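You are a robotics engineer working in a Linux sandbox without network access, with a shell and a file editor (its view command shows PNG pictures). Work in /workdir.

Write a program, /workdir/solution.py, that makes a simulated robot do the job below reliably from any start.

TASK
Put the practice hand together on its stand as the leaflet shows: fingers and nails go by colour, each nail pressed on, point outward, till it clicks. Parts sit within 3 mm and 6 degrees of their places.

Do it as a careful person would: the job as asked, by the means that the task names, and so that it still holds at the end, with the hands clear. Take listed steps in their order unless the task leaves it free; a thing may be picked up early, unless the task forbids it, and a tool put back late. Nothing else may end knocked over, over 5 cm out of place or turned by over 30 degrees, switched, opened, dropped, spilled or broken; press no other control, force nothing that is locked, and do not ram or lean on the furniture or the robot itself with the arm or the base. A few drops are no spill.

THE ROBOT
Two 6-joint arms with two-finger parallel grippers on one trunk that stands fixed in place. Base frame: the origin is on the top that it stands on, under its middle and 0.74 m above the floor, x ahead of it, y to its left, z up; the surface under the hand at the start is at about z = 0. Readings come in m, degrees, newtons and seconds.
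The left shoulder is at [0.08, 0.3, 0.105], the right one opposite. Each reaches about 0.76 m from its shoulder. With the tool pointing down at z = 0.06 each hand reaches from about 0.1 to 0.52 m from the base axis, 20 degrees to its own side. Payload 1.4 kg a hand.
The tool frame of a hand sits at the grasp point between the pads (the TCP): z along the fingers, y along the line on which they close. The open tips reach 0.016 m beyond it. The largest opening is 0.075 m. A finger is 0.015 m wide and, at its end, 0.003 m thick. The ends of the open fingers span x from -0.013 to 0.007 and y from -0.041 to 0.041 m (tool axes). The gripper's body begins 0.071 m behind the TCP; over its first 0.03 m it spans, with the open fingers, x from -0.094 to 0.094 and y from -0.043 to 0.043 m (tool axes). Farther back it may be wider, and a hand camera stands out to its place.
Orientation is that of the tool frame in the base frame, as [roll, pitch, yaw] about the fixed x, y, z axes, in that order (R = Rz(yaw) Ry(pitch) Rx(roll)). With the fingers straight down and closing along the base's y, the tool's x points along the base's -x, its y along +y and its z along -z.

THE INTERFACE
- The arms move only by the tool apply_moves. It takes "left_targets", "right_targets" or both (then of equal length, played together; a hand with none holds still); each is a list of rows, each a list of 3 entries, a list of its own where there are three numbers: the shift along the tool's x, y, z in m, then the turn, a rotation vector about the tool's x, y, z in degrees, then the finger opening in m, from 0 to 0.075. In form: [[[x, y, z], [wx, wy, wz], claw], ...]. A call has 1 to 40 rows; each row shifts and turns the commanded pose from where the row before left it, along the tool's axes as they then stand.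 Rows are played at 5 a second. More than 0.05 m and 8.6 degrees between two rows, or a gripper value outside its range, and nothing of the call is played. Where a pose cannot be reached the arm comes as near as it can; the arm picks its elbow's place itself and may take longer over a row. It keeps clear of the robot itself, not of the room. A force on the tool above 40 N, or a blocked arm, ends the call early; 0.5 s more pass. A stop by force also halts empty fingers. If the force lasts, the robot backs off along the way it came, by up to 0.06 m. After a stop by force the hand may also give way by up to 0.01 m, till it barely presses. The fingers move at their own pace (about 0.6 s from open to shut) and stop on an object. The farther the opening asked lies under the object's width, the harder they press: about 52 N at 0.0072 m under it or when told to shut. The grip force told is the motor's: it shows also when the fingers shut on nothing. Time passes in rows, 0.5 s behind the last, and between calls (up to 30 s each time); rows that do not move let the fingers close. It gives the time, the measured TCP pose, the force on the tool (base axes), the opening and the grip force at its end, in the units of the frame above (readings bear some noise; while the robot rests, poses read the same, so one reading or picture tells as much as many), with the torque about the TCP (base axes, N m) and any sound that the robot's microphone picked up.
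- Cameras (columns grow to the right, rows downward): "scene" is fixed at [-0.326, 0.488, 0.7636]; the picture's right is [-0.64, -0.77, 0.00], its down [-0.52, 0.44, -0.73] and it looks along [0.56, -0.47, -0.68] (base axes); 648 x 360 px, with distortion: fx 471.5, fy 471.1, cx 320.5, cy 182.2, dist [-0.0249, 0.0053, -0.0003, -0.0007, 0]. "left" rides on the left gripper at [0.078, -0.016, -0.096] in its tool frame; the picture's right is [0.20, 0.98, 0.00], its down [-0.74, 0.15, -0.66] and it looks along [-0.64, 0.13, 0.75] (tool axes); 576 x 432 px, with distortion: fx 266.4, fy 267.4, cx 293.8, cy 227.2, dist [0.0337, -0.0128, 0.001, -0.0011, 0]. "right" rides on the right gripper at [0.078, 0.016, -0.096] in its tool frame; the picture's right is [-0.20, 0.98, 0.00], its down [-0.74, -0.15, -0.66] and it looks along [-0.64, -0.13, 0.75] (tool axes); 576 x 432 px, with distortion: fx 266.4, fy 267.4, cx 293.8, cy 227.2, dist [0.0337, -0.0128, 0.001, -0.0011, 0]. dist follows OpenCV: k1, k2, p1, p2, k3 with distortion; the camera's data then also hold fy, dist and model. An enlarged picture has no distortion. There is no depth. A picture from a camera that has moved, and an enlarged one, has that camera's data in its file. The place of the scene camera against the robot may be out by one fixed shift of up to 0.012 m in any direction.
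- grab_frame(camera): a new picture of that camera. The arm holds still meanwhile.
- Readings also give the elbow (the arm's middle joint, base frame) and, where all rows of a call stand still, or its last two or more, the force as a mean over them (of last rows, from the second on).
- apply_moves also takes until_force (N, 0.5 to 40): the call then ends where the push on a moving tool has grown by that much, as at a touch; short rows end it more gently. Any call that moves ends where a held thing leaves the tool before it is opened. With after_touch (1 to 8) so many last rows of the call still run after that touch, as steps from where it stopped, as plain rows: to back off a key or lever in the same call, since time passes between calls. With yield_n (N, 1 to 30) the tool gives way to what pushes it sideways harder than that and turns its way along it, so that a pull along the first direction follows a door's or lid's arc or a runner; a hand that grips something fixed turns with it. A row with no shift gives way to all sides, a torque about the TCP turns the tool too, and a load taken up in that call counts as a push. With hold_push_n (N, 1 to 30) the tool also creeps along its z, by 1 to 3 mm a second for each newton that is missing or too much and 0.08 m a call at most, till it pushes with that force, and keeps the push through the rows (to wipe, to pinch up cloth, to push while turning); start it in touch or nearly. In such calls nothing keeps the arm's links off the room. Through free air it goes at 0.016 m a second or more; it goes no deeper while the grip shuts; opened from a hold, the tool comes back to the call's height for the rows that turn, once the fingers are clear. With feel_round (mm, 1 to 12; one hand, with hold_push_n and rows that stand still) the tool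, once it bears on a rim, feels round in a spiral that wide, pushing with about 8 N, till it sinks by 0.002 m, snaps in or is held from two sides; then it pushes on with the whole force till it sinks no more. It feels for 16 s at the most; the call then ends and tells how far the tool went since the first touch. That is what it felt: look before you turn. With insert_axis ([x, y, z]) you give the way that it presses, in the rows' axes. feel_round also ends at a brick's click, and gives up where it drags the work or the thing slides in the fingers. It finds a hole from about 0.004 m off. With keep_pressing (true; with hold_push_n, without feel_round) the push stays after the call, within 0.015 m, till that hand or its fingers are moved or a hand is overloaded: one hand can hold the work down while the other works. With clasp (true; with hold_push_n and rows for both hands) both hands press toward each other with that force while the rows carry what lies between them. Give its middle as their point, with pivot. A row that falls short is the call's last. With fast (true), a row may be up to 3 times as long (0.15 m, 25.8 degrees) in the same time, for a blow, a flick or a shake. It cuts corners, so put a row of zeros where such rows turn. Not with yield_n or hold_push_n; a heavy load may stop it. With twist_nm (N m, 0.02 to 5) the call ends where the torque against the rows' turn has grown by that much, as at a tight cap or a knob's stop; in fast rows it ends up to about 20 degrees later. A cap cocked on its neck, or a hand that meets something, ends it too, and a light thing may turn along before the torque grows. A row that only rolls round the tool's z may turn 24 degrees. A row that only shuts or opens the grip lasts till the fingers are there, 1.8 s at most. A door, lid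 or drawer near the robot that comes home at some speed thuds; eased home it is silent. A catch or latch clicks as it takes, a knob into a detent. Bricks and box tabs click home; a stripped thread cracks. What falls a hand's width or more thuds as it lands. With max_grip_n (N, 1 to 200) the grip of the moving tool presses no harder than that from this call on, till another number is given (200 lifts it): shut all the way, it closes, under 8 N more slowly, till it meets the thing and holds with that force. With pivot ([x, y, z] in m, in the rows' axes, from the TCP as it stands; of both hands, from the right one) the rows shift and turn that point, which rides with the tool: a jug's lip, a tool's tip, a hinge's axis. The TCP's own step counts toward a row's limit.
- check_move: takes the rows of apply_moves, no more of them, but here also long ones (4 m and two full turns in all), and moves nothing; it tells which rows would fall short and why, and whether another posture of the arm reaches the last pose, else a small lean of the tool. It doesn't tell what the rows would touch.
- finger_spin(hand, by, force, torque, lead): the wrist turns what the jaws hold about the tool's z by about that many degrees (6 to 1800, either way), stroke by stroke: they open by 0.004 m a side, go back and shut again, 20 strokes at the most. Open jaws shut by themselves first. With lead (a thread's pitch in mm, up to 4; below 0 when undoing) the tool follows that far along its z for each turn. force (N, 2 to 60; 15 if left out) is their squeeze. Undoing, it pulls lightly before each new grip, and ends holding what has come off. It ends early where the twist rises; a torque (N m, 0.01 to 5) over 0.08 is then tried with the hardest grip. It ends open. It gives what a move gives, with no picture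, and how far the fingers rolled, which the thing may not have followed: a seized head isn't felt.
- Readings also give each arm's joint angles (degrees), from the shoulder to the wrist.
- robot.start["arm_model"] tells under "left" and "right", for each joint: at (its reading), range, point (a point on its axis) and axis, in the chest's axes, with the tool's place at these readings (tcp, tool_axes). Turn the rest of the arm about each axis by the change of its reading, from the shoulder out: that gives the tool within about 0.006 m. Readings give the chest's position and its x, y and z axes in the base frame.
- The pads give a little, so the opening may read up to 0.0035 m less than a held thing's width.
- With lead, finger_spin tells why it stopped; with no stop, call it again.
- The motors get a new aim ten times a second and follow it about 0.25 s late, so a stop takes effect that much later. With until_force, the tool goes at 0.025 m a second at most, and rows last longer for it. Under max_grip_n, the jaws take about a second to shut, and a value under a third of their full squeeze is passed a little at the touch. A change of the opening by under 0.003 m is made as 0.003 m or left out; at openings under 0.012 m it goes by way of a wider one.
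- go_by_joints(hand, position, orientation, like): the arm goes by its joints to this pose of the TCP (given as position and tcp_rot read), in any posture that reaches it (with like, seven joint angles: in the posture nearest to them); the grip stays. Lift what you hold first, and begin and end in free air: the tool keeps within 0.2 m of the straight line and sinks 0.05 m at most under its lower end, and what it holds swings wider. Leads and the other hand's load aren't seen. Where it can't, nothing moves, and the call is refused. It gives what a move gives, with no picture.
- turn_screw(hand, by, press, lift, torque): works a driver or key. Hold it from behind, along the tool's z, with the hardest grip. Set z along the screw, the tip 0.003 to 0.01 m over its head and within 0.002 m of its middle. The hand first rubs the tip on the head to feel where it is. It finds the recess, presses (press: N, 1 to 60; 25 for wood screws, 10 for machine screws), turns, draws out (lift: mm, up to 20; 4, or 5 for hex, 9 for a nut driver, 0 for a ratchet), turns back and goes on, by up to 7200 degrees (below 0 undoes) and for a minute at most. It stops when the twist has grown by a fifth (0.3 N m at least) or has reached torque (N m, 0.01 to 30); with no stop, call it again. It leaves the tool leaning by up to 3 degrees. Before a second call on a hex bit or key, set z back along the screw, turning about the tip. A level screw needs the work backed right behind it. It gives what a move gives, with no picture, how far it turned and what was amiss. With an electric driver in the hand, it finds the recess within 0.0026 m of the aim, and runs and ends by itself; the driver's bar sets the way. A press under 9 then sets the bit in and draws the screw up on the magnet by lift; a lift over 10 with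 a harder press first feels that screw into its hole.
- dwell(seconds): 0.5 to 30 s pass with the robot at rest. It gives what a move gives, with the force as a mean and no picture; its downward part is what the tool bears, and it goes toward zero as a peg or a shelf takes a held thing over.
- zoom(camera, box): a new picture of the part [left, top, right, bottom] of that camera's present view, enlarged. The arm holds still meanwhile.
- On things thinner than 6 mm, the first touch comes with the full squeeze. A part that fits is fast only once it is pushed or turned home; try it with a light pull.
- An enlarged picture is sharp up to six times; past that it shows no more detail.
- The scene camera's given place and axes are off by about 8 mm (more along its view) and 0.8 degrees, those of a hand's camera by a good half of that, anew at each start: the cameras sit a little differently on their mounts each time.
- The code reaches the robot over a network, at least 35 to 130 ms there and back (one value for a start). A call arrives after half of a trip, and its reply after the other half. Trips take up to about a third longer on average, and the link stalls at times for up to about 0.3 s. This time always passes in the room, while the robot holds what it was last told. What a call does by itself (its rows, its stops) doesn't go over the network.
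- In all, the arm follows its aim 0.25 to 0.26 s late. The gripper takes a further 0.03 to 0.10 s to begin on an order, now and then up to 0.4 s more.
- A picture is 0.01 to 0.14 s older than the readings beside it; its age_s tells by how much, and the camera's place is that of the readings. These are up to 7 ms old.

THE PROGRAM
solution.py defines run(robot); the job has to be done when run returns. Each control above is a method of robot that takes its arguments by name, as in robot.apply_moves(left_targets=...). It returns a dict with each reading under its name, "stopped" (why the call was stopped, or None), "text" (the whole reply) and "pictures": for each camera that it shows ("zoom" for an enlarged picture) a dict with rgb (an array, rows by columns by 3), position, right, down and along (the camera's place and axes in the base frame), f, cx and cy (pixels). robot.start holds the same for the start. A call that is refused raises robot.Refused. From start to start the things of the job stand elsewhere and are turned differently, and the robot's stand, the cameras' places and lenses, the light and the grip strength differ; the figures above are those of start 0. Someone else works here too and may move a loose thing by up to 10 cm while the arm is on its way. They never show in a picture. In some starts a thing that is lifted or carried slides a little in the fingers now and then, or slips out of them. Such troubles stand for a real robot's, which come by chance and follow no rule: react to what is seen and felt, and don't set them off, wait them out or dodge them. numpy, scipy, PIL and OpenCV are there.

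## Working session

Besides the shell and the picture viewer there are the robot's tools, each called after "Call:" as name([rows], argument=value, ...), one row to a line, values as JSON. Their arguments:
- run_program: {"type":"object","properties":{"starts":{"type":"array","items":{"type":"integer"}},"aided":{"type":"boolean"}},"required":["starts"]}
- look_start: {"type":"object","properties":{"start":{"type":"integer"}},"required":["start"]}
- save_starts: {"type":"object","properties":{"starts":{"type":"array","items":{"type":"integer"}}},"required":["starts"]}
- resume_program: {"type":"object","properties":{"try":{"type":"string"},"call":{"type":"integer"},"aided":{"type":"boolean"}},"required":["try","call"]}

Start 0 reads:
t: 0.0
left_position: [0.3982, 0.2959, 0.1162]
left_tcp_rot: [-179.7, -0.6, -180.0]
left_wrist_force: [0.6, 0.0, -0.9]
left_wrist_torque: [0.0, 0.03, 0.0]
left_opening: 0.0749
left_finger_force: 0.2
left_joint angles: [0.5, 25.3, 0.0, 75.6, 79.7, 89.7, 0.5]
left_elbow: [0.1931, 0.299, 0.3439]
right_position: [0.3974, -0.2956, 0.1205]
right_tcp_rot: [179.7, -1.6, 180.0]
right_wrist_force: [0.1, 0.6, -0.7]
right_wrist_torque: [0.0, -0.06, -0.01]
right_opening: 0.0749
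right_finger_force: 0.1
right_joint angles: [0.5, 26.2, 0.0, 73.6, 81.8, 89.7, 0.5]
right_elbow: [0.1961, -0.2989, 0.3419]
chest position: [0.0001, -0.0001, 0.1051]
chest axes: [[1.0, 0.0, 0.0], [0.0, 1.0, 0.0], [0.0, 0.0, 1.0]]
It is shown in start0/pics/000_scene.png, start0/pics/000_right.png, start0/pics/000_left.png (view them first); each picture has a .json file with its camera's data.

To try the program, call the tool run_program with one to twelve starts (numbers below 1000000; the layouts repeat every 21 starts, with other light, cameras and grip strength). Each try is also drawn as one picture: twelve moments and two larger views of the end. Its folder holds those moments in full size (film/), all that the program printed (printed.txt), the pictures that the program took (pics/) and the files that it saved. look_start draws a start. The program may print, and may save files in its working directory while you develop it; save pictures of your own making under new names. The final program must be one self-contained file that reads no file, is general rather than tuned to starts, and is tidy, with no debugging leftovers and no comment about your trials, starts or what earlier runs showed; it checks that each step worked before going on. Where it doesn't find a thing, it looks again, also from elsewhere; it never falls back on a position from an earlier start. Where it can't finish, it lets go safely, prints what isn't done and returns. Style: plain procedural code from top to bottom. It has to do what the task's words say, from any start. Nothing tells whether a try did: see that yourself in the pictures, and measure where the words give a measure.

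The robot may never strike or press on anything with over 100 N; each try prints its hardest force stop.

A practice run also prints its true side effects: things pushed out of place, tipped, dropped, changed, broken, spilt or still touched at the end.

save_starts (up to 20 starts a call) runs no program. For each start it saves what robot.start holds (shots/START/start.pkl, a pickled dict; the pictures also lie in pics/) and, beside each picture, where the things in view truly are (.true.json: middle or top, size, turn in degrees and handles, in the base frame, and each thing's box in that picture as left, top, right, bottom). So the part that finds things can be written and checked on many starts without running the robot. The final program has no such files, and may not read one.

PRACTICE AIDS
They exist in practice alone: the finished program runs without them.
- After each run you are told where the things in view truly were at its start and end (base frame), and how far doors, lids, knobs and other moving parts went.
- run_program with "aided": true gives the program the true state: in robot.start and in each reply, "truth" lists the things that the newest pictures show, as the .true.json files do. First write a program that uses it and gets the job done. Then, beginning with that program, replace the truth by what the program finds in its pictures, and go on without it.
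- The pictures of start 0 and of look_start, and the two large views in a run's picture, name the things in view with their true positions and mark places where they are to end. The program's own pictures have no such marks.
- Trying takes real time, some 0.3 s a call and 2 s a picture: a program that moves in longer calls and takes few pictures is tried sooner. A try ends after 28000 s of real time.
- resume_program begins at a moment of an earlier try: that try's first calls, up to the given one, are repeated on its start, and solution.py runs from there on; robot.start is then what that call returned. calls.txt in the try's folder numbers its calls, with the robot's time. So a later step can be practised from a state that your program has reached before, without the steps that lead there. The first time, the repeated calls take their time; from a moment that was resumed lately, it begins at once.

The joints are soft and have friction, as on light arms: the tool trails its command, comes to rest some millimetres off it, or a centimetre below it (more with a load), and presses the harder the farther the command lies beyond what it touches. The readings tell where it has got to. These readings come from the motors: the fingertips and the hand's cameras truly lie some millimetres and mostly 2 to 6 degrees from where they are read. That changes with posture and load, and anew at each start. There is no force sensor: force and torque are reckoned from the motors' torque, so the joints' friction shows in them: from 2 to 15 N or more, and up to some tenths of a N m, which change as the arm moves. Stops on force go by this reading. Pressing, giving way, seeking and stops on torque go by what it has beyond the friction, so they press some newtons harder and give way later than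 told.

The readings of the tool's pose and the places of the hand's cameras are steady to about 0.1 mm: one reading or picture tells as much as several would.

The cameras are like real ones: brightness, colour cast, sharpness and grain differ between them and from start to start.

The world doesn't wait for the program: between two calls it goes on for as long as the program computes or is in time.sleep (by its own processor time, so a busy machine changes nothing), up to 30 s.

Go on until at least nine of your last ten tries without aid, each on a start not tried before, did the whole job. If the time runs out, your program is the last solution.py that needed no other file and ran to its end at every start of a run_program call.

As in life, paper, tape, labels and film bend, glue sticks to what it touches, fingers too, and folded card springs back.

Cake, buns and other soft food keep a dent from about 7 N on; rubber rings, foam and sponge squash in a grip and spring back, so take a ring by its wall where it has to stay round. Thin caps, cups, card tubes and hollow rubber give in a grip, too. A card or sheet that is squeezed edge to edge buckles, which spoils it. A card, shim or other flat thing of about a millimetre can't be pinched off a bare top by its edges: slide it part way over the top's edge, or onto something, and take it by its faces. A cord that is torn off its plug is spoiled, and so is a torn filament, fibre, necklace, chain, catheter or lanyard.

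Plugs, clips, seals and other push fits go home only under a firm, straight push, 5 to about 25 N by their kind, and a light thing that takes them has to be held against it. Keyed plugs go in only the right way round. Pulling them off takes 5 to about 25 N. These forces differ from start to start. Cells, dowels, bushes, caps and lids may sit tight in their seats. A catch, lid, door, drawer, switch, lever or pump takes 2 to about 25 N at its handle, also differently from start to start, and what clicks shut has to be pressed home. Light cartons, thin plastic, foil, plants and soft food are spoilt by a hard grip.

```bash
cd /workdir; ls -laR . | head -50; cat start0/pics/*.json; nproc; free -g; python3 -c "import cv2, scipy, numpy; print(cv2.__version__, scipy.__version__, numpy.__version__)"; pip list 2>/dev/null | head -80
```

```text
.:
total 16
drwxr-xr-x  4 agent agent 4096 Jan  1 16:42 .
drwxr-xr-x 22 root  root  4096 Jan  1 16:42 ..
drwxr-xr-x  2 agent agent 4096 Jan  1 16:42 pics
drwxr-xr-x  3 agent agent 4096 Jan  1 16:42 start0

./pics:
total 8
drwxr-xr-x 2 agent agent 4096 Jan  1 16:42 .
drwxr-xr-x 4 agent agent 4096 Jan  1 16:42 ..

./start0:
total 12
drwxr-xr-x 3 agent agent 4096 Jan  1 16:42 .
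drwxr-xr-x 4 agent agent 4096 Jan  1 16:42 ..
drwxr-xr-x 2 agent agent 4096 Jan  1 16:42 pics

./start0/pics:
total 1056
drwxr-xr-x 2 agent agent   4096 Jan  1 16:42 .
drwxr-xr-x 3 agent agent   4096 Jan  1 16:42 ..
-rw-r--r-- 1 agent agent    275 Jan  1  1970 000_left.json
-rw-r--r-- 1 agent agent 365159 Jan  1  1970 000_left.png
-rw-r--r-- 1 agent agent    277 Jan  1  1970 000_right.json
-rw-r--r-- 1 agent agent 327592 Jan  1  1970 000_right.png
-rw-r--r-- 1 agent agent    277 Jan  1  1970 000_scene.json
-rw-r--r-- 1 agent agent 361335 Jan  1  1970 000_scene.png
{"position": [0.3213, 0.2803, 0.213], "right": [-0.2036, 0.979, -0.0031], "down": [0.7455, 0.1571, 0.6478], "along": [0.6347, 0.1296, -0.7618], "f": 266.4, "cx": 293.8, "cy": 227.2, "fy": 267.4, "dist": [0.0337, -0.0128, 0.001, -0.0011, 0], "model": "radial", "age_s": 0.047}{"position": [0.322, -0.2804, 0.2189], "right": [0.2014, 0.9795, 0.0006], "down": [0.7564, -0.1559, 0.6352], "along": [0.6222, -0.1275, -0.7723], "f": 266.4, "cx": 293.8, "cy": 227.2, "fy": 267.4, "dist": [0.0337, -0.0128, 0.001, -0.0011, 0], "model": "radial", "age_s": 0.018}{"position": [-0.326, 0.488, 0.7636], "right": [-0.6396, -0.7687, 0.0], "down": [-0.5245, 0.4364, -0.731], "along": [0.5619, -0.4676, -0.6824], "f": 471.5, "cx": 320.5, "cy": 182.2, "fy": 471.1, "dist": [-0.0249, 0.0053, -0.0003, -0.0007, 0], "model": "radial", "age_s": 0.041}2
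               total        used        free      shared  buff/cache   available
Mem:               3           0           3           0           0           3
Swap:              0           0           0
4.12.0 1.16.1 2.3.5
```

View /workdir/start0/pics/000_scene.png

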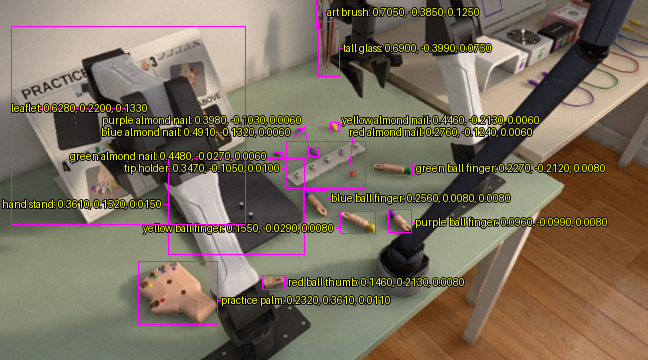

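View /workdir/start0/pics/000_right.png

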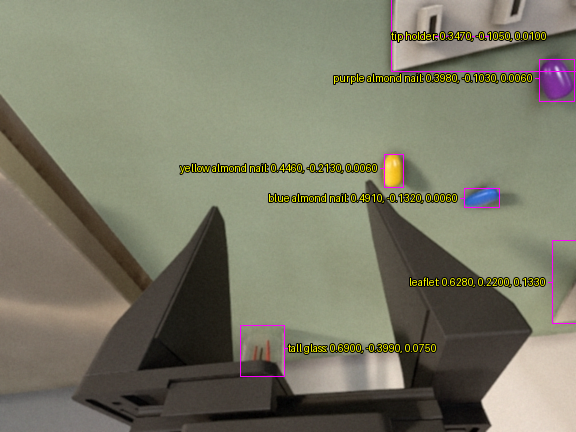

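View /workdir/start0/pics/000_left.png

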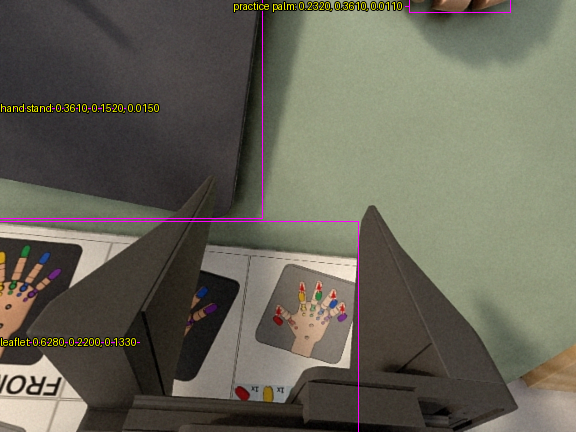

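Call:
save_starts(starts=[0,1,2,3,4,5,6,7,8,9,10,11,12,13,14,15,16,17,18,19])

```text
shots/0: start.pkl, pics/000_scene.true.json, pics/000_right.true.json, pics/000_left.true.json
shots/1: start.pkl, pics/000_scene.true.json, pics/000_right.true.json, pics/000_left.true.json
shots/2: start.pkl, pics/000_scene.true.json, pics/000_right.true.json, pics/000_left.true.json
shots/3: start.pkl, pics/000_scene.true.json, pics/000_right.true.json, pics/000_left.true.json
shots/4: start.pkl, pics/000_scene.true.json, pics/000_right.true.json, pics/000_left.true.json
shots/5: start.pkl, pics/000_scene.true.json, pics/000_right.true.json, pics/000_left.true.json
shots/6: start.pkl, pics/000_scene.true.json, pics/000_right.true.json, pics/000_left.true.json
shots/7: start.pkl, pics/000_scene.true.json, pics/000_right.true.json, pics/000_left.true.json
shots/8: start.pkl, pics/000_scene.true.json, pics/000_right.true.json, pics/000_left.true.json
shots/9: start.pkl, pics/000_scene.true.json, pics/000_right.true.json, pics/000_left.true.json
shots/10: start.pkl, pics/000_scene.true.json, pics/000_right.true.json, pics/000_left.true.json
shots/11: start.pkl, pics/000_scene.true.json, pics/000_right.true.json, pics/000_left.true.json
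shots/12: start.pkl, pics/000_scene.true.json, pics/000_right.true.json, pics/000_left.true.json
shots/13: start.pkl, pics/000_scene.true.json, pics/000_right.true.json, pics/000_left.true.json
shots/14: start.pkl, pics/000_scene.true.json, pics/000_right.true.json, pics/000_left.true.json
shots/15: start.pkl, pics/000_scene.true.json, pics/000_right.true.json, pics/000_left.true.json
shots/16: start.pkl, pics/000_scene.true.json, pics/000_right.true.json, pics/000_left.true.json
shots/17: start.pkl, pics/000_scene.true.json, pics/000_right.true.json, pics/000_left.true.json
shots/18: start.pkl, pics/000_scene.true.json, pics/000_right.true.json, pics/000_left.true.json
shots/19: start.pkl, pics/000_scene.true.json, pics/000_right.true.json, pics/000_left.true.json
```

Call:
look_start(start=1)

```text
t: 0.0
left_position: [0.3936, 0.2964, 0.1157]
left_tcp_rot: [-179.7, -1.7, -179.8]
left_wrist_force: [-0.6, 0.2, -0.3]
left_wrist_torque: [0.02, 0.0, 0.0]
left_opening: 0.075
left_finger_force: 0.0
left_joint angles: [0.4, 25.2, 0.0, 76.1, 80.4, 89.7, 0.6]
left_elbow: [0.192, 0.2989, 0.3439]
right_position: [0.3882, -0.221, 0.1205]
right_tcp_rot: [-180.0, -1.6, 179.9]
right_wrist_force: [0.6, -1.2, 0.3]
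right_wrist_torque: [0.05, -0.02, 0.0]
right_opening: 0.075
right_finger_force: 0.1
right_joint angles: [11.9, 25.9, 0.0, 74.0, 81.7, 89.7, 11.9]
right_elbow: [0.1919, -0.2721, 0.3431]
chest position: [-0.0, 0.0001, 0.1049]
chest axes: [[1.0, 0.0, 0.0], [0.0, 1.0, 0.0], [0.0, 0.0, 1.0]]
pictures: runs/002_start1/pics/000_scene.png, runs/002_start1/pics/000_right.png, runs/002_start1/pics/000_left.png
```

```bash
cd /workdir; ls shots/0 shots/0/pics; cat shots/0/pics/000_scene.true.json; echo; cat shots/0/pics/000_left.true.json; python3 -c "
import pickle
d=pickle.load(open('shots/0/start.pkl','rb'))
for k,v in d.items():
    if k=='pictures':
        for c,p in v.items(): print(c,{a:(b if a!='rgb' else b.shape) for a,b in p.items()})
    else: print(k,repr(v))
"
```

```text
shots/0:
pics
start.pkl

shots/0/pics:
000_left.json
000_left.png
000_left.true.json
000_right.json
000_right.png
000_right.true.json
000_scene.json
000_scene.png
000_scene.true.json
{"time_s": 0.0, "things": [{"name": "hand stand", "centre": [0.361, 0.152, 0.015], "size": [0.215, 0.253, 0.029], "yaw": -92.0, "tilt": 0, "foot_top_z": [0.0, 0.029], "box": [168, 158, 304, 254]}, {"name": "practice palm", "centre": [0.232, 0.361, 0.011], "size": [0.103, 0.151, 0.021], "yaw": -76.0, "tilt": 0, "foot_top_z": [0.0, 0.021], "box": [138, 261, 217, 324]}, {"name": "red ball thumb", "centre": [0.146, 0.213, 0.008], "size": [0.019, 0.063, 0.016], "yaw": 160.0, "tilt": 0, "foot_top_z": [0.0, 0.016], "box": [262, 275, 284, 289]}, {"name": "yellow ball finger", "centre": [0.155, -0.029, 0.008], "size": [0.017, 0.083, 0.016], "yaw": -75.0, "tilt": 0, "foot_top_z": [0.0, 0.016], "box": [340, 211, 375, 233]}, {"name": "green ball finger", "centre": [0.227, -0.212, 0.008], "size": [0.018, 0.092, 0.016], "yaw": -52.0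, "tilt": 0, "foot_top_z": [0.0, 0.016], "box": [373, 163, 412, 175]}, {"name": "blue ball finger", "centre": [0.256, 0.008, 0.008], "size": [0.017, 0.085, 0.016], "yaw": 85.0, "tilt": 0, "foot_top_z": [0.0, 0.016], "box": [303, 190, 327, 217]}, {"name": "purple ball finger", "centre": [0.096, -0.099, 0.008], "size": [0.016, 0.069, 0.016], "yaw": 86.0, "tilt": 0, "foot_top_z": [0.0, 0.016], "box": [388, 209, 411, 232]}, {"name": "red almond nail", "centre": [0.276, -0.124, 0.006], "size": [0.016, 0.028, 0.012], "yaw": -138.0, "tilt": 24, "foot_top_z": [-0.006, 0.017], "box": [349, 171, 355, 177]}, {"name": "yellow almond nail", "centre": [0.446, -0.213, 0.006], "size": [0.016, 0.028, 0.012], "yaw": 86.0, "tilt": 24, "foot_top_z": [-0.006, 0.017], "box": [330, 122, 338, 131]}, {"name": "green almond nail", "centre": [0.448, -0.027, 0.006], "size": [0.016, 0.028, 0.012], "yaw": -69.0, "tilt": 24, "foot_top_z": [-0.006, 0.017], "box": [273, 152, 282, 157]}, {"name": "blue almond nail", "centre": [0.491, -0.132, 0.006], "size": [0.016, 0.028, 0.012], "yaw": -138.0, "tilt": 24, "foot_top_z": [-0.006, 0.017], "box": [297, 128, 302, 133]}, {"name": "purple almond nail", "centre": [0.398, -0.103, 0.006], "size": [0.016, 0.028, 0.012], "yaw": 114.0, "tilt": 24, "foot_top_z": [-0.006, 0.017], "box": [308, 147, 318, 156]}, {"name": "tip holder", "centre": [0.347, -0.105, 0.01], "size": [0.22, 0.044, 0.02], "yaw": 90.0, "tilt": 0, "foot_top_z": [0.0, 0.02], "box": [286, 141, 365, 188]}, {"name": "leaflet", "centre": [0.628, 0.22, 0.133], "size": [0.42, 0.193, 0.265], "yaw": -86.0, "tilt": 0, "foot_top_z": [0.0, 0.265], "box": [11, 26, 245, 224]}, {"name": "tall glass", "centre": [0.69, -0.399, 0.075], "size": [0.064, 0.062, 0.15], "yaw": -90.0, "tilt": 0, "foot_top_z": [0.0, 0.15],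 "box": [318, 21, 339, 76]}, {"name": "art brush", "centre": [0.705, -0.385, 0.125], "size": [0.225, 0.009, 0.01], "yaw": 5.0, "tilt": 95, "foot_top_z": [0.013, 0.236], "box": [316, -2, 323, 29]}]}
{"time_s": 0.0, "things": [{"name": "hand stand", "centre": [0.361, 0.152, 0.015], "size": [0.215, 0.253, 0.029], "yaw": -92.0, "tilt": 0, "foot_top_z": [0.0, 0.029], "box": [-11, -2, 262, 218]}, {"name": "practice palm", "centre": [0.232, 0.361, 0.011], "size": [0.103, 0.151, 0.021], "yaw": -76.0, "tilt": 0, "foot_top_z": [0.0, 0.021], "box": [409, -2, 510, 12]}, {"name": "red ball thumb", "centre": [0.146, 0.213, 0.008], "size": [0.019, 0.063, 0.016], "yaw": 160.0, "tilt": 0, "foot_top_z": [0.0, 0.016]}, {"name": "yellow ball finger", "centre": [0.155, -0.029, 0.008], "size": [0.017, 0.083, 0.016], "yaw": -75.0, "tilt": 0, "foot_top_z": [0.0, 0.016]}, {"name": "green ball finger", "centre": [0.227, -0.212, 0.008], "size": [0.018, 0.092, 0.016], "yaw": -52.0, "tilt": 0, "foot_top_z": [0.0, 0.016]}, {"name": "blue ball finger", "centre": [0.256, 0.008, 0.008], "size": [0.017, 0.085, 0.016], "yaw": 85.0, "tilt": 0, "foot_top_z": [0.0, 0.016]}, {"name": "purple ball finger", "centre": [0.096, -0.099, 0.008], "size": [0.016, 0.069, 0.016], "yaw": 86.0, "tilt": 0, "foot_top_z": [0.0, 0.016]}, {"name": "red almond nail", "centre": [0.276, -0.124, 0.006], "size": [0.016, 0.028, 0.012], "yaw": -138.0, "tilt": 24, "foot_top_z": [-0.006, 0.017]}, {"name": "yellow almond nail", "centre": [0.446, -0.213, 0.006], "size": [0.016, 0.028, 0.012], "yaw": 86.0, "tilt": 24, "foot_top_z": [-0.006, 0.017]}, {"name": "green almond nail", "centre": [0.448, -0.027, 0.006], "size": [0.016, 0.028, 0.012], "yaw": -69.0, "tilt": 24, "foot_top_z": [-0.006, 0.017]}, {"name": "blue almond nail", "centre":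 [0.491, -0.132, 0.006], "size": [0.016, 0.028, 0.012], "yaw": -138.0, "tilt": 24, "foot_top_z": [-0.006, 0.017]}, {"name": "purple almond nail", "centre": [0.398, -0.103, 0.006], "size": [0.016, 0.028, 0.012], "yaw": 114.0, "tilt": 24, "foot_top_z": [-0.006, 0.017]}, {"name": "tip holder", "centre": [0.347, -0.105, 0.01], "size": [0.22, 0.044, 0.02], "yaw": 90.0, "tilt": 0, "foot_top_z": [0.0, 0.02]}, {"name": "leaflet", "centre": [0.628, 0.22, 0.133], "size": [0.42, 0.193, 0.265], "yaw": -86.0, "tilt": 0, "foot_top_z": [0.0, 0.265], "box": [-11, 221, 358, 458]}, {"name": "tall glass", "centre": [0.69, -0.399, 0.075], "size": [0.064, 0.062, 0.15], "yaw": -90.0, "tilt": 0, "foot_top_z": [0.0, 0.15]}, {"name": "art brush", "centre": [0.705, -0.385, 0.125], "size": [0.225, 0.009, 0.01], "yaw": 5.0, "tilt": 95, "foot_top_z": [0.013, 0.236]}]}stopped None
text 't: 0.0\nleft_position: [0.3982, 0.2959, 0.1162]\nleft_tcp_rot: [-179.7, -0.6, -180.0]\nleft_wrist_force: [0.6, 0.0, -0.9]\nleft_wrist_torque: [0.0, 0.03, 0.0]\nleft_opening: 0.0749\nleft_finger_force: 0.2\nleft_joint angles: [0.5, 25.3, 0.0, 75.6, 79.7, 89.7, 0.5]\nleft_elbow: [0.1931, 0.299, 0.3439]\nright_position: [0.3974, -0.2956, 0.1205]\nright_tcp_rot: [179.7, -1.6, 180.0]\nright_wrist_force: [0.1, 0.6, -0.7]\nright_wrist_torque: [0.0, -0.06, -0.01]\nright_opening: 0.0749\nright_finger_force: 0.1\nright_joint angles: [0.5, 26.2, 0.0, 73.6, 81.8, 89.7, 0.5]\nright_elbow: [0.1961, -0.2989, 0.3419]\nchest position: [0.0001, -0.0001, 0.1051]\nchest axes: [[1.0, 0.0, 0.0], [0.0, 1.0, 0.0], [0.0, 0.0, 1.0]]'
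t 0.0
left_position [0.3982, 0.2959, 0.1162]
left_tcp_rot [-179.7, -0.6, -180.0]
left_wrist_force [0.6, 0.0, -0.9]
left_wrist_torque [0.0, 0.03, 0.0]
left_opening 0.0749
left_finger_force 0.2
left_joint angles [0.5, 25.3, 0.0, 75.6, 79.7, 89.7, 0.5]
left_elbow [0.1931, 0.299, 0.3439]
right_position [0.3974, -0.2956, 0.1205]
right_tcp_rot [179.7, -1.6, 180.0]
right_wrist_force [0.1, 0.6, -0.7]
right_wrist_torque [0.0, -0.06, -0.01]
right_opening 0.0749
right_finger_force 0.1
right_joint angles [0.5, 26.2, 0.0, 73.6, 81.8, 89.7, 0.5]
right_elbow [0.1961, -0.2989, 0.3419]
chest position [0.0001, -0.0001, 0.1051]
chest axes [[1.0, 0.0, 0.0], [0.0, 1.0, 0.0], [0.0, 0.0, 1.0]]
scene {'position': array([-0.326 ,  0.488 ,  0.7636]), 'right': array([-0.6396, -0.7687,  0.    ]), 'down': array([-0.5245,  0.4364, -0.731 ]), 'along': array([ 0.5619, -0.4676, -0.6824]), 'f': 471.5, 'cx': 320.5, 'cy': 182.2, 'fy': 471.1, 'dist': array([-0.0249,  0.0053, -0.0003, -0.0007,  0.    ]), 'model': 'radial', 'age_s': 0.041, 'rgb': (360, 648, 3)}
right {'position': array([ 0.322 , -0.2804,  0.2189]), 'right': array([2.014e-01, 9.795e-01, 6.000e-04]), 'down': array([ 0.7564, -0.1559,  0.6352]), 'along': array([ 0.6222, -0.1275, -0.7723]), 'f': 266.4, 'cx': 293.8, 'cy': 227.2, 'fy': 267.4, 'dist': array([ 0.0337, -0.0128,  0.001 , -0.0011,  0.    ]), 'model': 'radial', 'age_s': 0.018, 'rgb': (432, 576, 3)}
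left {'position': array([0.3213, 0.2803, 0.213 ]), 'right': array([-0.2036,  0.979 , -0.0031]), 'down': array([0.7455, 0.1571, 0.6478]), 'along': array([ 0.6347,  0.1296, -0.7618]), 'f': 266.4, 'cx': 293.8, 'cy': 227.2, 'fy': 267.4, 'dist': array([ 0.0337, -0.0128,  0.001 , -0.0011,  0.    ]), 'model': 'radial', 'age_s': 0.047, 'rgb': (432, 576, 3)}
arm_model {'left': {'at': [0.45, 25.34, 0.0, 75.58, 79.7, 89.66, 0.45], 'range': [[-148.0, 173.0], [-88.0, 118.0], [0.0, 0.0], [2.0, 175.0], [-88.0, 88.0], [2.0, 178.0], [-118.0, 118.0]], 'point': [[0.06, 0.3, -0.0409], [0.08, 0.2998, 0.0], [0.08, 0.2998, 0.0], [0.193, 0.2989, 0.2386], [0.4449, 0.2969, 0.2511], [0.4836, 0.2966, 0.1767], [0.4437, 0.2968, 0.1418]], 'axis': [[0.0, 0.0, -1.0], [0.0079, 1.0, 0.0], [0.0, 0.0, 0.0], [0.0079, 1.0, 0.0], [0.0079, 1.0, 0.0], [0.9999, -0.0079, -0.0108], [0.0108, 0.0058, 0.9999]], 'slides': [False, False, False, False, False, False, False], 'tcp': [0.3983, 0.296, 0.0113], 'tool_axes': [[-0.9999, 0.0001, 0.0108], [0.0, 1.0, -0.0058], [-0.0108, -0.0058, -0.9999]]}, 'right': {'at': [0.51, 26.15, 0.0, 73.6, 81.81, 89.65, 0.47], 'range': [[-148.0, 173.0], [-88.0, 118.0], [0.0, 0.0], [2.0, 175.0], [-88.0, 88.0], [2.0, 178.0], [-118.0, 118.0]], 'point': [[0.06, -0.3, -0.0409], [0.08, -0.2998, 0.0], [0.08, -0.2998, 0.0], [0.1964, -0.2988, 0.237], [0.448, -0.2965, 0.2546], [0.4854, -0.2962, 0.1796], [0.445, -0.2963, 0.1454]], 'axis': [[0.0, 0.0, 1.0], [-0.009, 1.0, 0.0], [0.0, 0.0, 0.0], [-0.009, 1.0, 0.0], [-0.009, 1.0, 0.0], [-0.9996, -0.009, 0.0274], [-0.0274, 0.0058, -0.9996]], 'slides': [False, False, False, False, False, False, False], 'tcp': [0.3974, -0.2956, 0.0156], 'tool_axes': [[-0.9996, -0.0007, 0.0274], [-0.0006, 1.0, 0.0059], [-0.0274, 0.0058, -0.9996]]}}
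```

View /workdir/runs/002_start1/pics/000_scene.png

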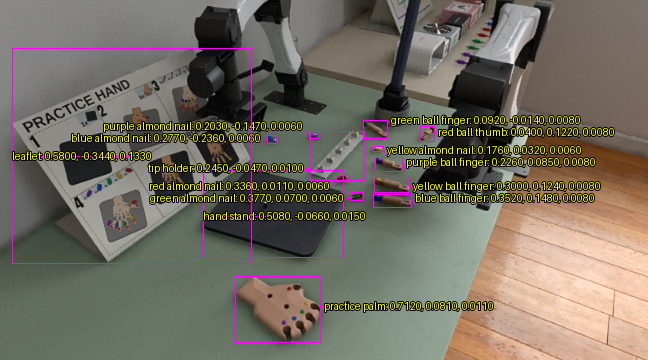

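```bash
cd /workdir; mkdir -p v; cat > ls_truth.py <<'E'
import json,pickle,numpy as np,cv2
for s in range(20):
    t=json.load(open(f'shots/{s}/pics/000_scene.true.json'))
    d=pickle.load(open(f'shots/{s}/start.pkl','rb'))
    c=d['pictures']['scene']
    print('---',s,c['position'],c['along'],c['f'],c['rgb'].shape,d['left_position'],d['right_position'], d['chest position'])
    for o in t['things']:
        print('   ',o['name'],o['centre'],o['size'],o['yaw'],o['tilt'],{k:v for k,v in o.items() if k not in('name','centre','size','yaw','tilt','foot_top_z','box')})
ims=[pickle.load(open(f'shots/{s}/start.pkl','rb'))['pictures']['scene']['rgb'] for s in range(20)]
for k in range(4):
    g=ims[k*6:k*6+6]
    while len(g)<6:g.append(ims[0]*0)
    m=np.vstack([np.hstack(g[i*2:i*2+2]) for i in range(3)])
    cv2.imwrite(f'v/scenes{k}.png',m[:,:,::-1])
E
python3 ls_truth.py > v/truth.txt; head -120 v/truth.txt
```

```text
--- 0 [-0.326   0.488   0.7636] [ 0.5619 -0.4676 -0.6824] 471.5 (360, 648, 3) [0.3982, 0.2959, 0.1162] [0.3974, -0.2956, 0.1205] [0.0001, -0.0001, 0.1051]
    hand stand [0.361, 0.152, 0.015] [0.215, 0.253, 0.029] -92.0 0 {}
    practice palm [0.232, 0.361, 0.011] [0.103, 0.151, 0.021] -76.0 0 {}
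    red ball thumb [0.146, 0.213, 0.008] [0.019, 0.063, 0.016] 160.0 0 {}
    yellow ball finger [0.155, -0.029, 0.008] [0.017, 0.083, 0.016] -75.0 0 {}
    green ball finger [0.227, -0.212, 0.008] [0.018, 0.092, 0.016] -52.0 0 {}
    blue ball finger [0.256, 0.008, 0.008] [0.017, 0.085, 0.016] 85.0 0 {}
    purple ball finger [0.096, -0.099, 0.008] [0.016, 0.069, 0.016] 86.0 0 {}
    red almond nail [0.276, -0.124, 0.006] [0.016, 0.028, 0.012] -138.0 24 {}
    yellow almond nail [0.446, -0.213, 0.006] [0.016, 0.028, 0.012] 86.0 24 {}
    green almond nail [0.448, -0.027, 0.006] [0.016, 0.028, 0.012] -69.0 24 {}
    blue almond nail [0.491, -0.132, 0.006] [0.016, 0.028, 0.012] -138.0 24 {}
    purple almond nail [0.398, -0.103, 0.006] [0.016, 0.028, 0.012] 114.0 24 {}
    tip holder [0.347, -0.105, 0.01] [0.22, 0.044, 0.02] 90.0 0 {}
    leaflet [0.628, 0.22, 0.133] [0.42, 0.193, 0.265] -86.0 0 {}
    tall glass [0.69, -0.399, 0.075] [0.064, 0.062, 0.15] -90.0 0 {}
    art brush [0.705, -0.385, 0.125] [0.225, 0.009, 0.01] 5.0 95 {}
--- 1 [1.0975 0.3789 0.6649] [-0.6744 -0.3874 -0.6285] 443.7 (360, 648, 3) [0.3936, 0.2964, 0.1157] [0.3882, -0.221, 0.1205] [-0.0, 0.0001, 0.1049]
    hand stand [0.508, -0.066, 0.015] [0.215, 0.253, 0.029] 9.0 0 {}
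    practice palm [0.712, 0.081, 0.011] [0.103, 0.151, 0.021] -6.0 0 {}
    red ball thumb [0.04, 0.122, 0.008] [0.019, 0.063, 0.016] -101.0 0 {}
    yellow ball finger [0.3, 0.124, 0.008] [0.017, 0.083, 0.016] 8.0 0 {}
    green ball finger [0.092, -0.014, 0.008] [0.018, 0.092, 0.016] -22.0 0 {}
    blue ball finger [0.352, 0.148, 0.008] [0.017, 0.085, 0.016] 15.0 0 {}
    purple ball finger [0.226, 0.085, 0.008] [0.016, 0.069, 0.016] 3.0 0 {}
    red almond nail [0.336, 0.011, 0.006] [0.016, 0.028, 0.012] -155.0 24 {}
    yellow almond nail [0.176, 0.032, 0.006] [0.016, 0.028, 0.012] 51.0 24 {}
    green almond nail [0.377, 0.07, 0.006] [0.016, 0.028, 0.012] 52.0 170 {}
    blue almond nail [0.277, -0.236, 0.006] [0.016, 0.028, 0.012] 4.0 24 {}
    purple almond nail [0.203, -0.147, 0.006] [0.016, 0.028, 0.012] 79.0 24 {}
    leaflet [0.58, -0.344, 0.133] [0.42, 0.193, 0.265] 175.0 0 {}
    tip holder [0.245, -0.047, 0.01] [0.22, 0.044, 0.02] 0.0 0 {}
--- 2 [-0.301   0.301   0.6662] [ 0.7595 -0.209  -0.616 ] 431.2 (360, 648, 3) [0.3975, 0.2958, 0.1159] [0.3877, -0.2203, 0.121] [0.0001, -0.0002, 0.1051]
    hand stand [0.494, -0.021, 0.015] [0.215, 0.253, 0.029] -3.0 0 {}
    practice palm [0.744, -0.133, 0.011] [0.103, 0.151, 0.021] 49.0 0 {}
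    red ball thumb [0.187, 0.056, 0.008] [0.019, 0.063, 0.016] -98.0 0 {}
    yellow ball finger [0.297, 0.069, 0.008] [0.017, 0.083, 0.016] 108.0 0 {}
    green ball finger [0.135, 0.162, 0.008] [0.018, 0.092, 0.016] 3.0 0 {}
    blue ball finger [0.415, 0.202, 0.008] [0.017, 0.085, 0.016] 62.0 0 {}
    purple ball finger [0.211, 0.197, 0.008] [0.016, 0.069, 0.016] 159.0 0 {}
    red almond nail [0.29, 0.0, 0.006] [0.016, 0.028, 0.012] -93.0 24 {}
    yellow almond nail [0.124, 0.13, 0.009] [0.016, 0.028, 0.012] -98.0 41 {}
    green almond nail [0.346, -0.074, 0.02] [0.016, 0.028, 0.012] -4.0 0 {}
    blue almond nail [0.287, -0.08, 0.011] [0.016, 0.028, 0.012] -167.0 42 {}
    purple almond nail [0.236, -0.015, 0.006] [0.016, 0.028, 0.012] -154.0 24 {}
    leaflet [0.446, -0.352, 0.133] [0.42, 0.193, 0.265] -178.0 0 {}
    tip holder [0.254, -0.072, 0.01] [0.22, 0.044, 0.02] -4.0 0 {}
--- 3 [-0.156   0.6108  1.1057] [ 0.3364 -0.5412 -0.7706] 471.5 (360, 648, 3) [0.3974, 0.2956, 0.1141] [0.3974, -0.2962, 0.1206] [-0.0001, -0.0, 0.1051]
    hand stand [0.34, -0.091, 0.015] [0.215, 0.253, 0.029] 91.0 0 {}
    practice palm [0.126, 0.129, 0.011] [0.103, 0.151, 0.021] -6.0 0 {}
    red ball thumb [0.333, -0.534, 0.008] [0.019, 0.063, 0.016] 134.0 0 {}
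    yellow ball finger [0.261, -0.27, 0.008] [0.017, 0.083, 0.016] 26.0 0 {}
    green ball finger [0.157, -0.534, 0.008] [0.018, 0.092, 0.016] -19.0 0 {}
    blue ball finger [0.169, -0.258, 0.008] [0.017, 0.085, 0.016] 102.0 0 {}
    purple ball finger [0.244, -0.429, 0.008] [0.016, 0.069, 0.016] 14.0 0 {}
    red almond nail [0.472, -0.32, 0.006] [0.016, 0.028, 0.012] 30.0 24 {}
    yellow almond nail [0.461, -0.372, 0.006] [0.016, 0.028, 0.012] -22.0 24 {}
    green almond nail [0.487, -0.264, 0.006] [0.016, 0.028, 0.012] 7.0 24 {}
    purple almond nail [0.295, -0.445, 0.006] [0.016, 0.028, 0.012] 51.0 24 {}
    tip holder [0.347, -0.355, 0.01] [0.22, 0.044, 0.02] 90.0 0 {}
    leaflet [0.609, 0.003, 0.133] [0.42, 0.193, 0.265] -89.0 0 {}
--- 4 [1.1384 0.33   0.6405] [-0.7154 -0.3357 -0.6128] 409.3 (360, 648, 3) [0.3955, 0.2956, 0.1239] [0.3801, -0.4094, 0.129] [0.0, 0.0001, 0.105]
    hand stand [0.511, 0.015, 0.015] [0.215, 0.253, 0.029] 4.0 0 {}
    practice palm [0.752, 0.102, 0.011] [0.103, 0.151, 0.021] -128.0 0 {}
    red ball thumb [0.159, -0.105, 0.008] [0.019, 0.063, 0.016] 89.0 0 {}
    yellow ball finger [0.281, 0.048, 0.008] [0.017, 0.083, 0.016] -6.0 0 {}
    green ball finger [0.081, 0.156, 0.008] [0.018, 0.092, 0.016] 78.0 0 {}
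    blue ball finger [0.346, 0.066, 0.008] [0.017, 0.085, 0.016] 9.0 0 {}
    purple ball finger [0.198, 0.046, 0.008] [0.016, 0.069, 0.016] -91.0 0 {}
    red almond nail [0.275, -0.052, 0.012] [0.016, 0.028, 0.012] -36.0 0 {}
    yellow almond nail [0.09, 0.078, 0.006] [0.016, 0.028, 0.012] 5.0 24 {}
    green almond nail [0.326, -0.104, 0.006] [0.016, 0.028, 0.012] 92.0 24 {}
    blue almond nail [0.229, -0.143, 0.006] [0.016, 0.028, 0.012] 173.0 24 {}
    purple almond nail [0.136, 0.026, 0.006] [0.016, 0.028, 0.012] 14.0 24 {}
    leaflet [0.552, -0.259, 0.133] [0.42, 0.193, 0.265] -176.0 0 {}
    tip holder [0.245, -0.047, 0.01] [0.22, 0.044, 0.02] 0.0 0 {}
    tall glass [-0.049, -0.39, 0.075] [0.064, 0.062, 0.15] 180.0 0 {}
    art brush [-0.062, -0.407, 0.126] [0.225, 0.009, 0.01] -130.0 87 {}
--- 5 [-0.328  -0.6593  1.189 ] [ 0.4057  0.4645 -0.7872] 471.5 (360, 648, 3) [0.3964, 0.2956, 0.1152] [0.3975, -0.2959, 0.1205] [-0.0001, 0.0, 0.1049]
    hand stand [0.291, 0.148, 0.015] [0.215, 0.253, 0.029] -94.0 0 {}
    practice palm [0.331, 0.398, 0.011] [0.103, 0.151, 0.021] -25.0 0 {}
    red ball thumb [0.127, -0.064, 0.008] [0.019, 0.063, 0.016] 8.0 0 {}
    yellow ball finger [0.125, -0.002, 0.008] [0.017, 0.083, 0.016] 89.0 0 {}
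    green ball finger [0.24, -0.364, 0.008] [0.018, 0.092, 0.016] -67.0 0 {}
    blue ball finger [0.234, -0.008, 0.008] [0.017, 0.085, 0.016] 104.0 0 {}
    purple ball finger [0.055, -0.113, 0.008] [0.016, 0.069, 0.016] 59.0 0 {}
    red almond nail [0.307, -0.125, 0.006] [0.016, 0.028, 0.012] -9.0 24 {}
    yellow almond nail [0.437, -0.271, 0.006] [0.016, 0.028, 0.012] 164.0 24 {}
    green almond nail [0.245, -0.108, 0.006] [0.016, 0.028, 0.012] -126.0 24 {}
    blue almond nail [0.375, -0.093, 0.011] [0.016, 0.028, 0.012] 108.0 42 {}
    purple almond nail [0.159, -0.163, 0.006] [0.016, 0.028, 0.012] -148.0 24 {}
    tip holder [0.37, -0.108, 0.01] [0.22, 0.044, 0.02] 82.0 0 {}
    leaflet [0.56, 0.117, 0.133] [0.42, 0.193, 0.265] -84.0 0 {}
    tall glass [0.64, -0.449, 0.075] [0.064, 0.062, 0.15] -90.0 0 {}
    art brush [0.655, -0.435, 0.125] [0.225, 0.009, 0.01] 5.0 95 {}
--- 6 [0.8881 0.4644 0.8426] [-0.4912 -0.4136 -0.7666] 471.5 (360, 648, 3) [0.3938, 0.2957, 0.1163] [0.3882, -0.2212, 0.1214] [-0.0, -0.0002, 0.1049]
    hand stand [0.498, -0.061, 0.015] [0.215, 0.253, 0.029] 1.0 0 {}
    practice palm [0.736, -0.002, 0.011] [0.103, 0.151, 0.021] 46.0 0 {}
    red ball thumb [0.15, -0.21, 0.008] [0.019, 0.063, 0.016] 40.0 0 {}
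    yellow ball finger [0.384, 0.168, 0.008] [0.017, 0.083, 0.016] 20.0 0 {}
    green ball finger [0.164, 0.081, 0.008] [0.018, 0.092, 0.016] -179.0 0 {}
    blue ball finger [0.36, 0.056, 0.008] [0.017, 0.085, 0.016] 3.0 0 {}
    purple ball finger [0.276, 0.128, 0.008] [0.016, 0.069, 0.016] 83.0 0 {}
    red almond nail [0.291, -0.043, 0.02] [0.016, 0.028, 0.012] 0.0 0 {}
    yellow almond nail [0.086, 0.0, 0.006] [0.016, 0.028, 0.012] 163.0 24 {}
    green almond nail [0.316, -0.125, 0.006] [0.016, 0.028, 0.012] -169.0 24 {}
    blue almond nail [0.245, -0.043, 0.02] [0.016, 0.028, 0.012] 0.0 0 {}
    purple almond nail [0.277, 0.057, 0.006] [0.016, 0.028, 0.012] 119.0 24 {}
    leaflet [0.455, -0.334, 0.133] [0.42, 0.193, 0.265] -173.0 0 {}
    tip holder [0.245, -0.047, 0.01] [0.22, 0.044, 0.02] 0.0 0 {}
--- 7 [1.1363 0.085  0.6969] [-0.7322 -0.1366 -0.6673] 411.1 (360, 648, 3) [0.395, 0.2959, 0.1183] [0.3881, -0.2197, 0.1316] [0.0001, 0.0, 0.1051]
    hand stand [0.48, -0.054, 0.015] [0.215, 0.253, 0.029] -1.0 0 {}
    practice palm [0.72, -0.03, 0.011] [0.103, 0.151, 0.021] -162.0 0 {}
    red ball thumb [0.04, 0.078, 0.008] [0.019, 0.063, 0.016] 95.0 0 {}
    yellow ball finger [0.289, 0.07, 0.008] [0.017, 0.083, 0.016] 0.0 0 {}
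    green ball finger [0.142, 0.179, 0.008] [0.018, 0.092, 0.016] -53.0 0 {}
    blue ball finger [0.369, 0.141, 0.008] [0.017, 0.085, 0.016] 115.0 0 {}
    purple ball finger [0.21, 0.059, 0.008] [0.016, 0.069, 0.016] 169.0 0 {}
    red almond nail [0.293, 0.142, 0.006] [0.016, 0.028, 0.012] -117.0 170 {}
    yellow almond nail [0.156, 0.01, 0.006] [0.016, 0.028, 0.012] 57.0 24 {}
```

View /workdir/v/scenes0.png

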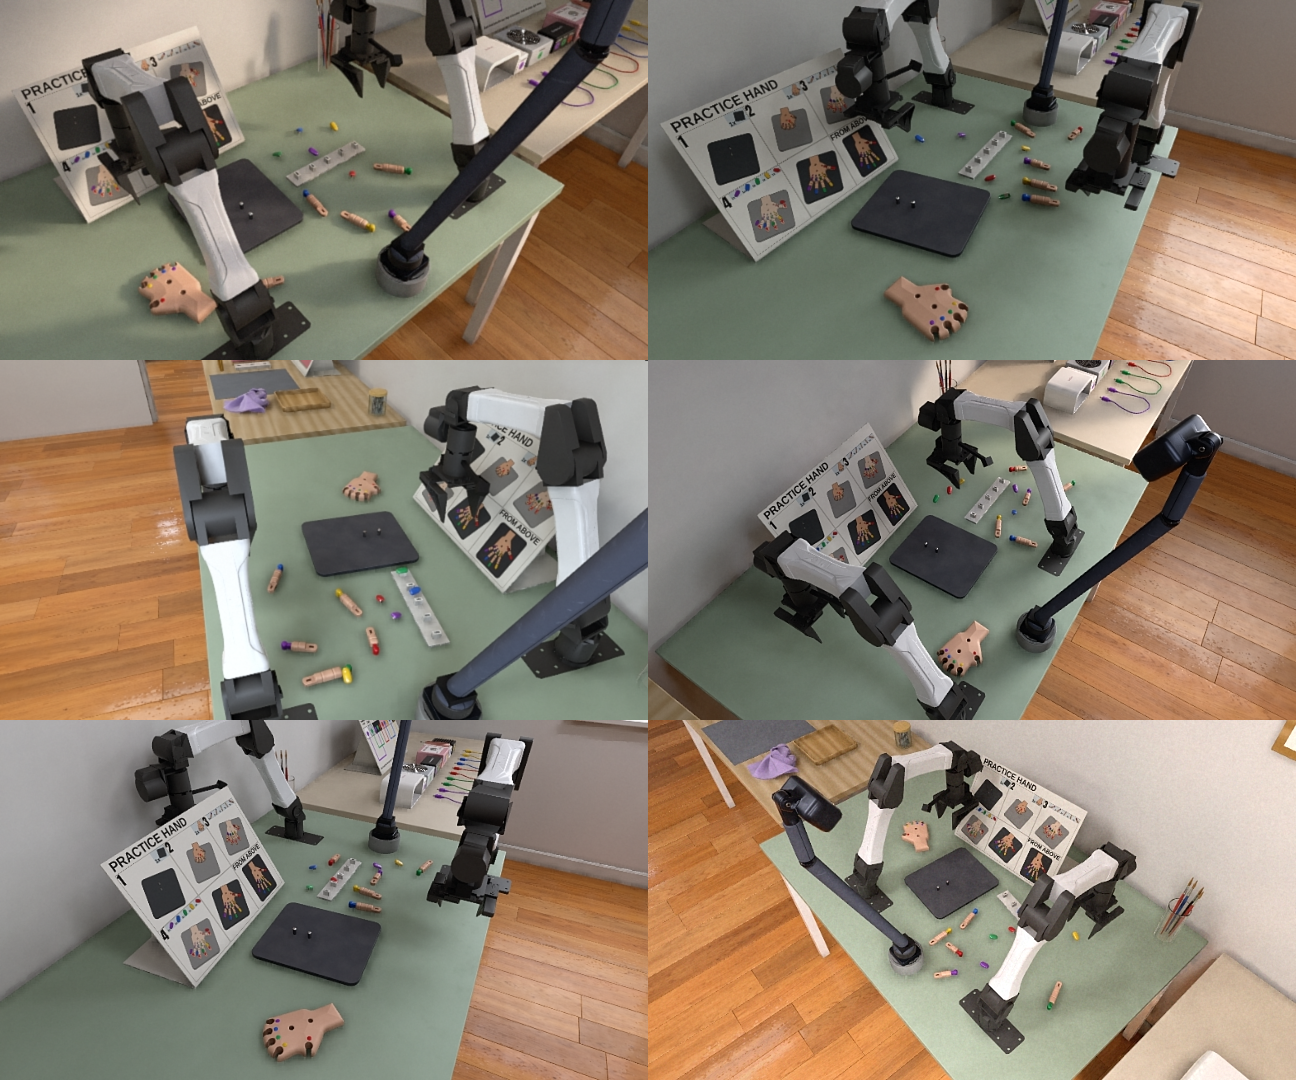

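View /workdir/v/scenes1.png

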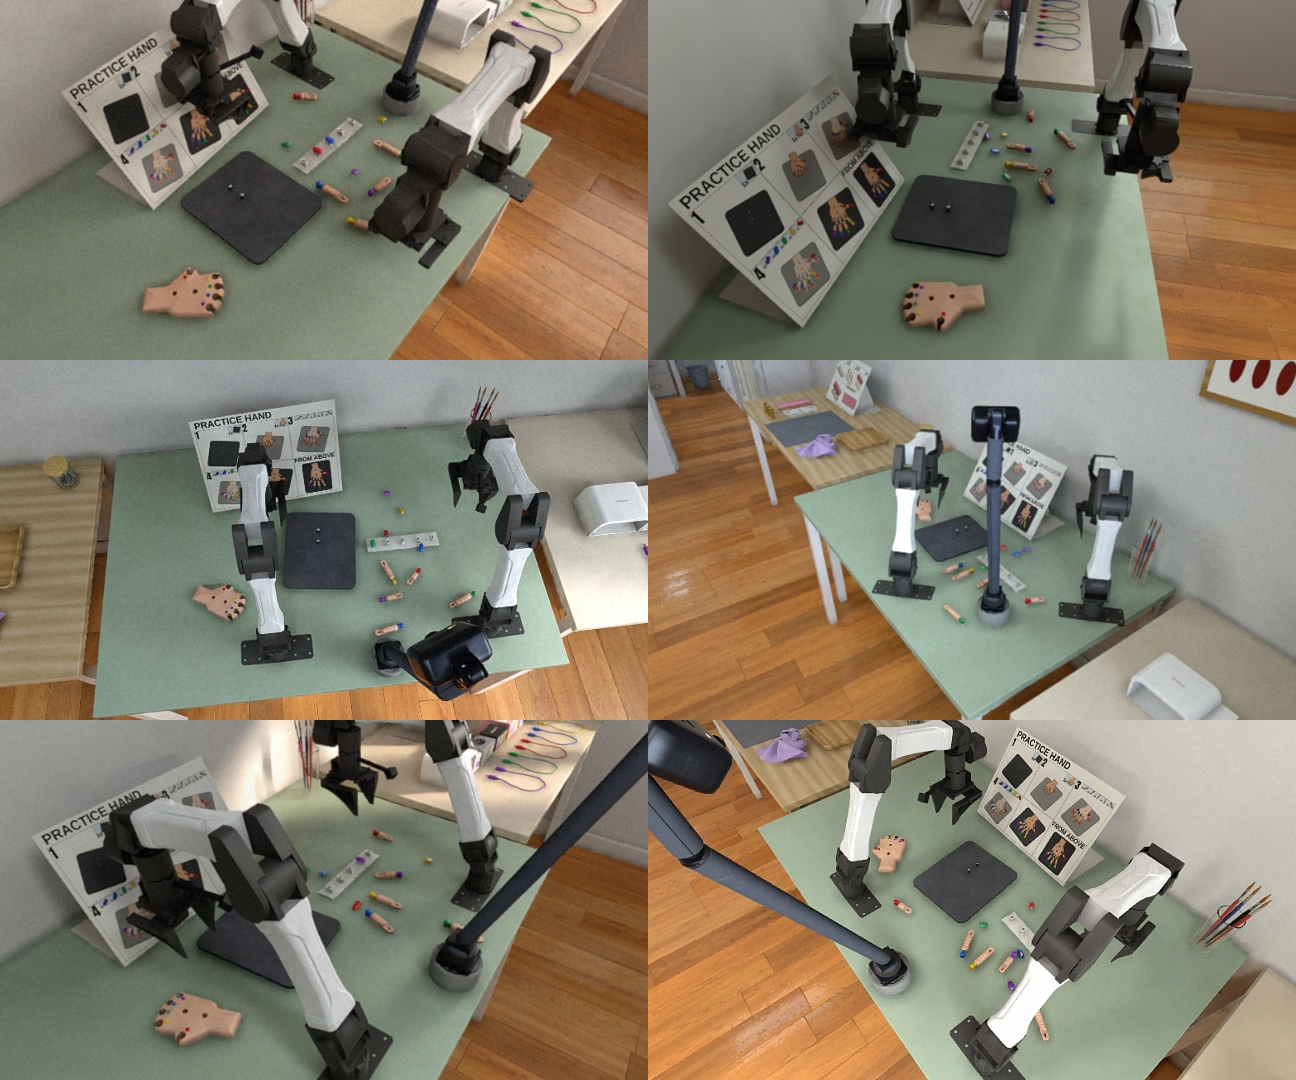

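View /workdir/v/scenes2.png

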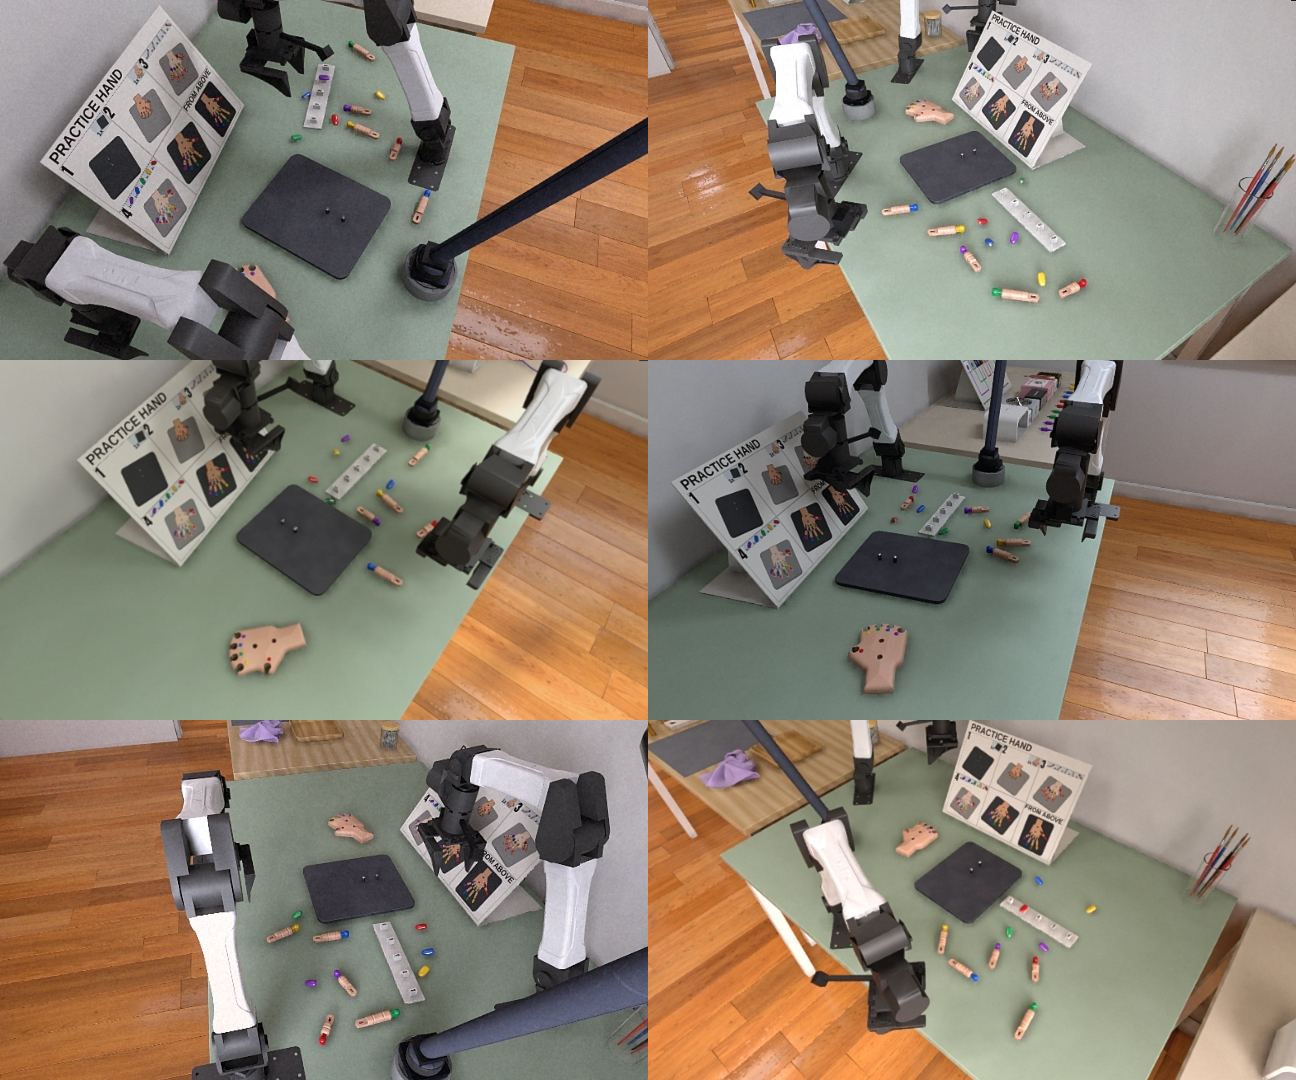

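Call:
save_starts(starts=[20,21,22,23])

```text
shots/20: start.pkl, pics/000_scene.true.json, pics/000_right.true.json, pics/000_left.true.json
shots/21: start.pkl, pics/000_scene.true.json, pics/000_right.true.json, pics/000_left.true.json
shots/22: start.pkl, pics/000_scene.true.json, pics/000_right.true.json, pics/000_left.true.json
shots/23: start.pkl, pics/000_scene.true.json, pics/000_right.true.json, pics/000_left.true.json
```

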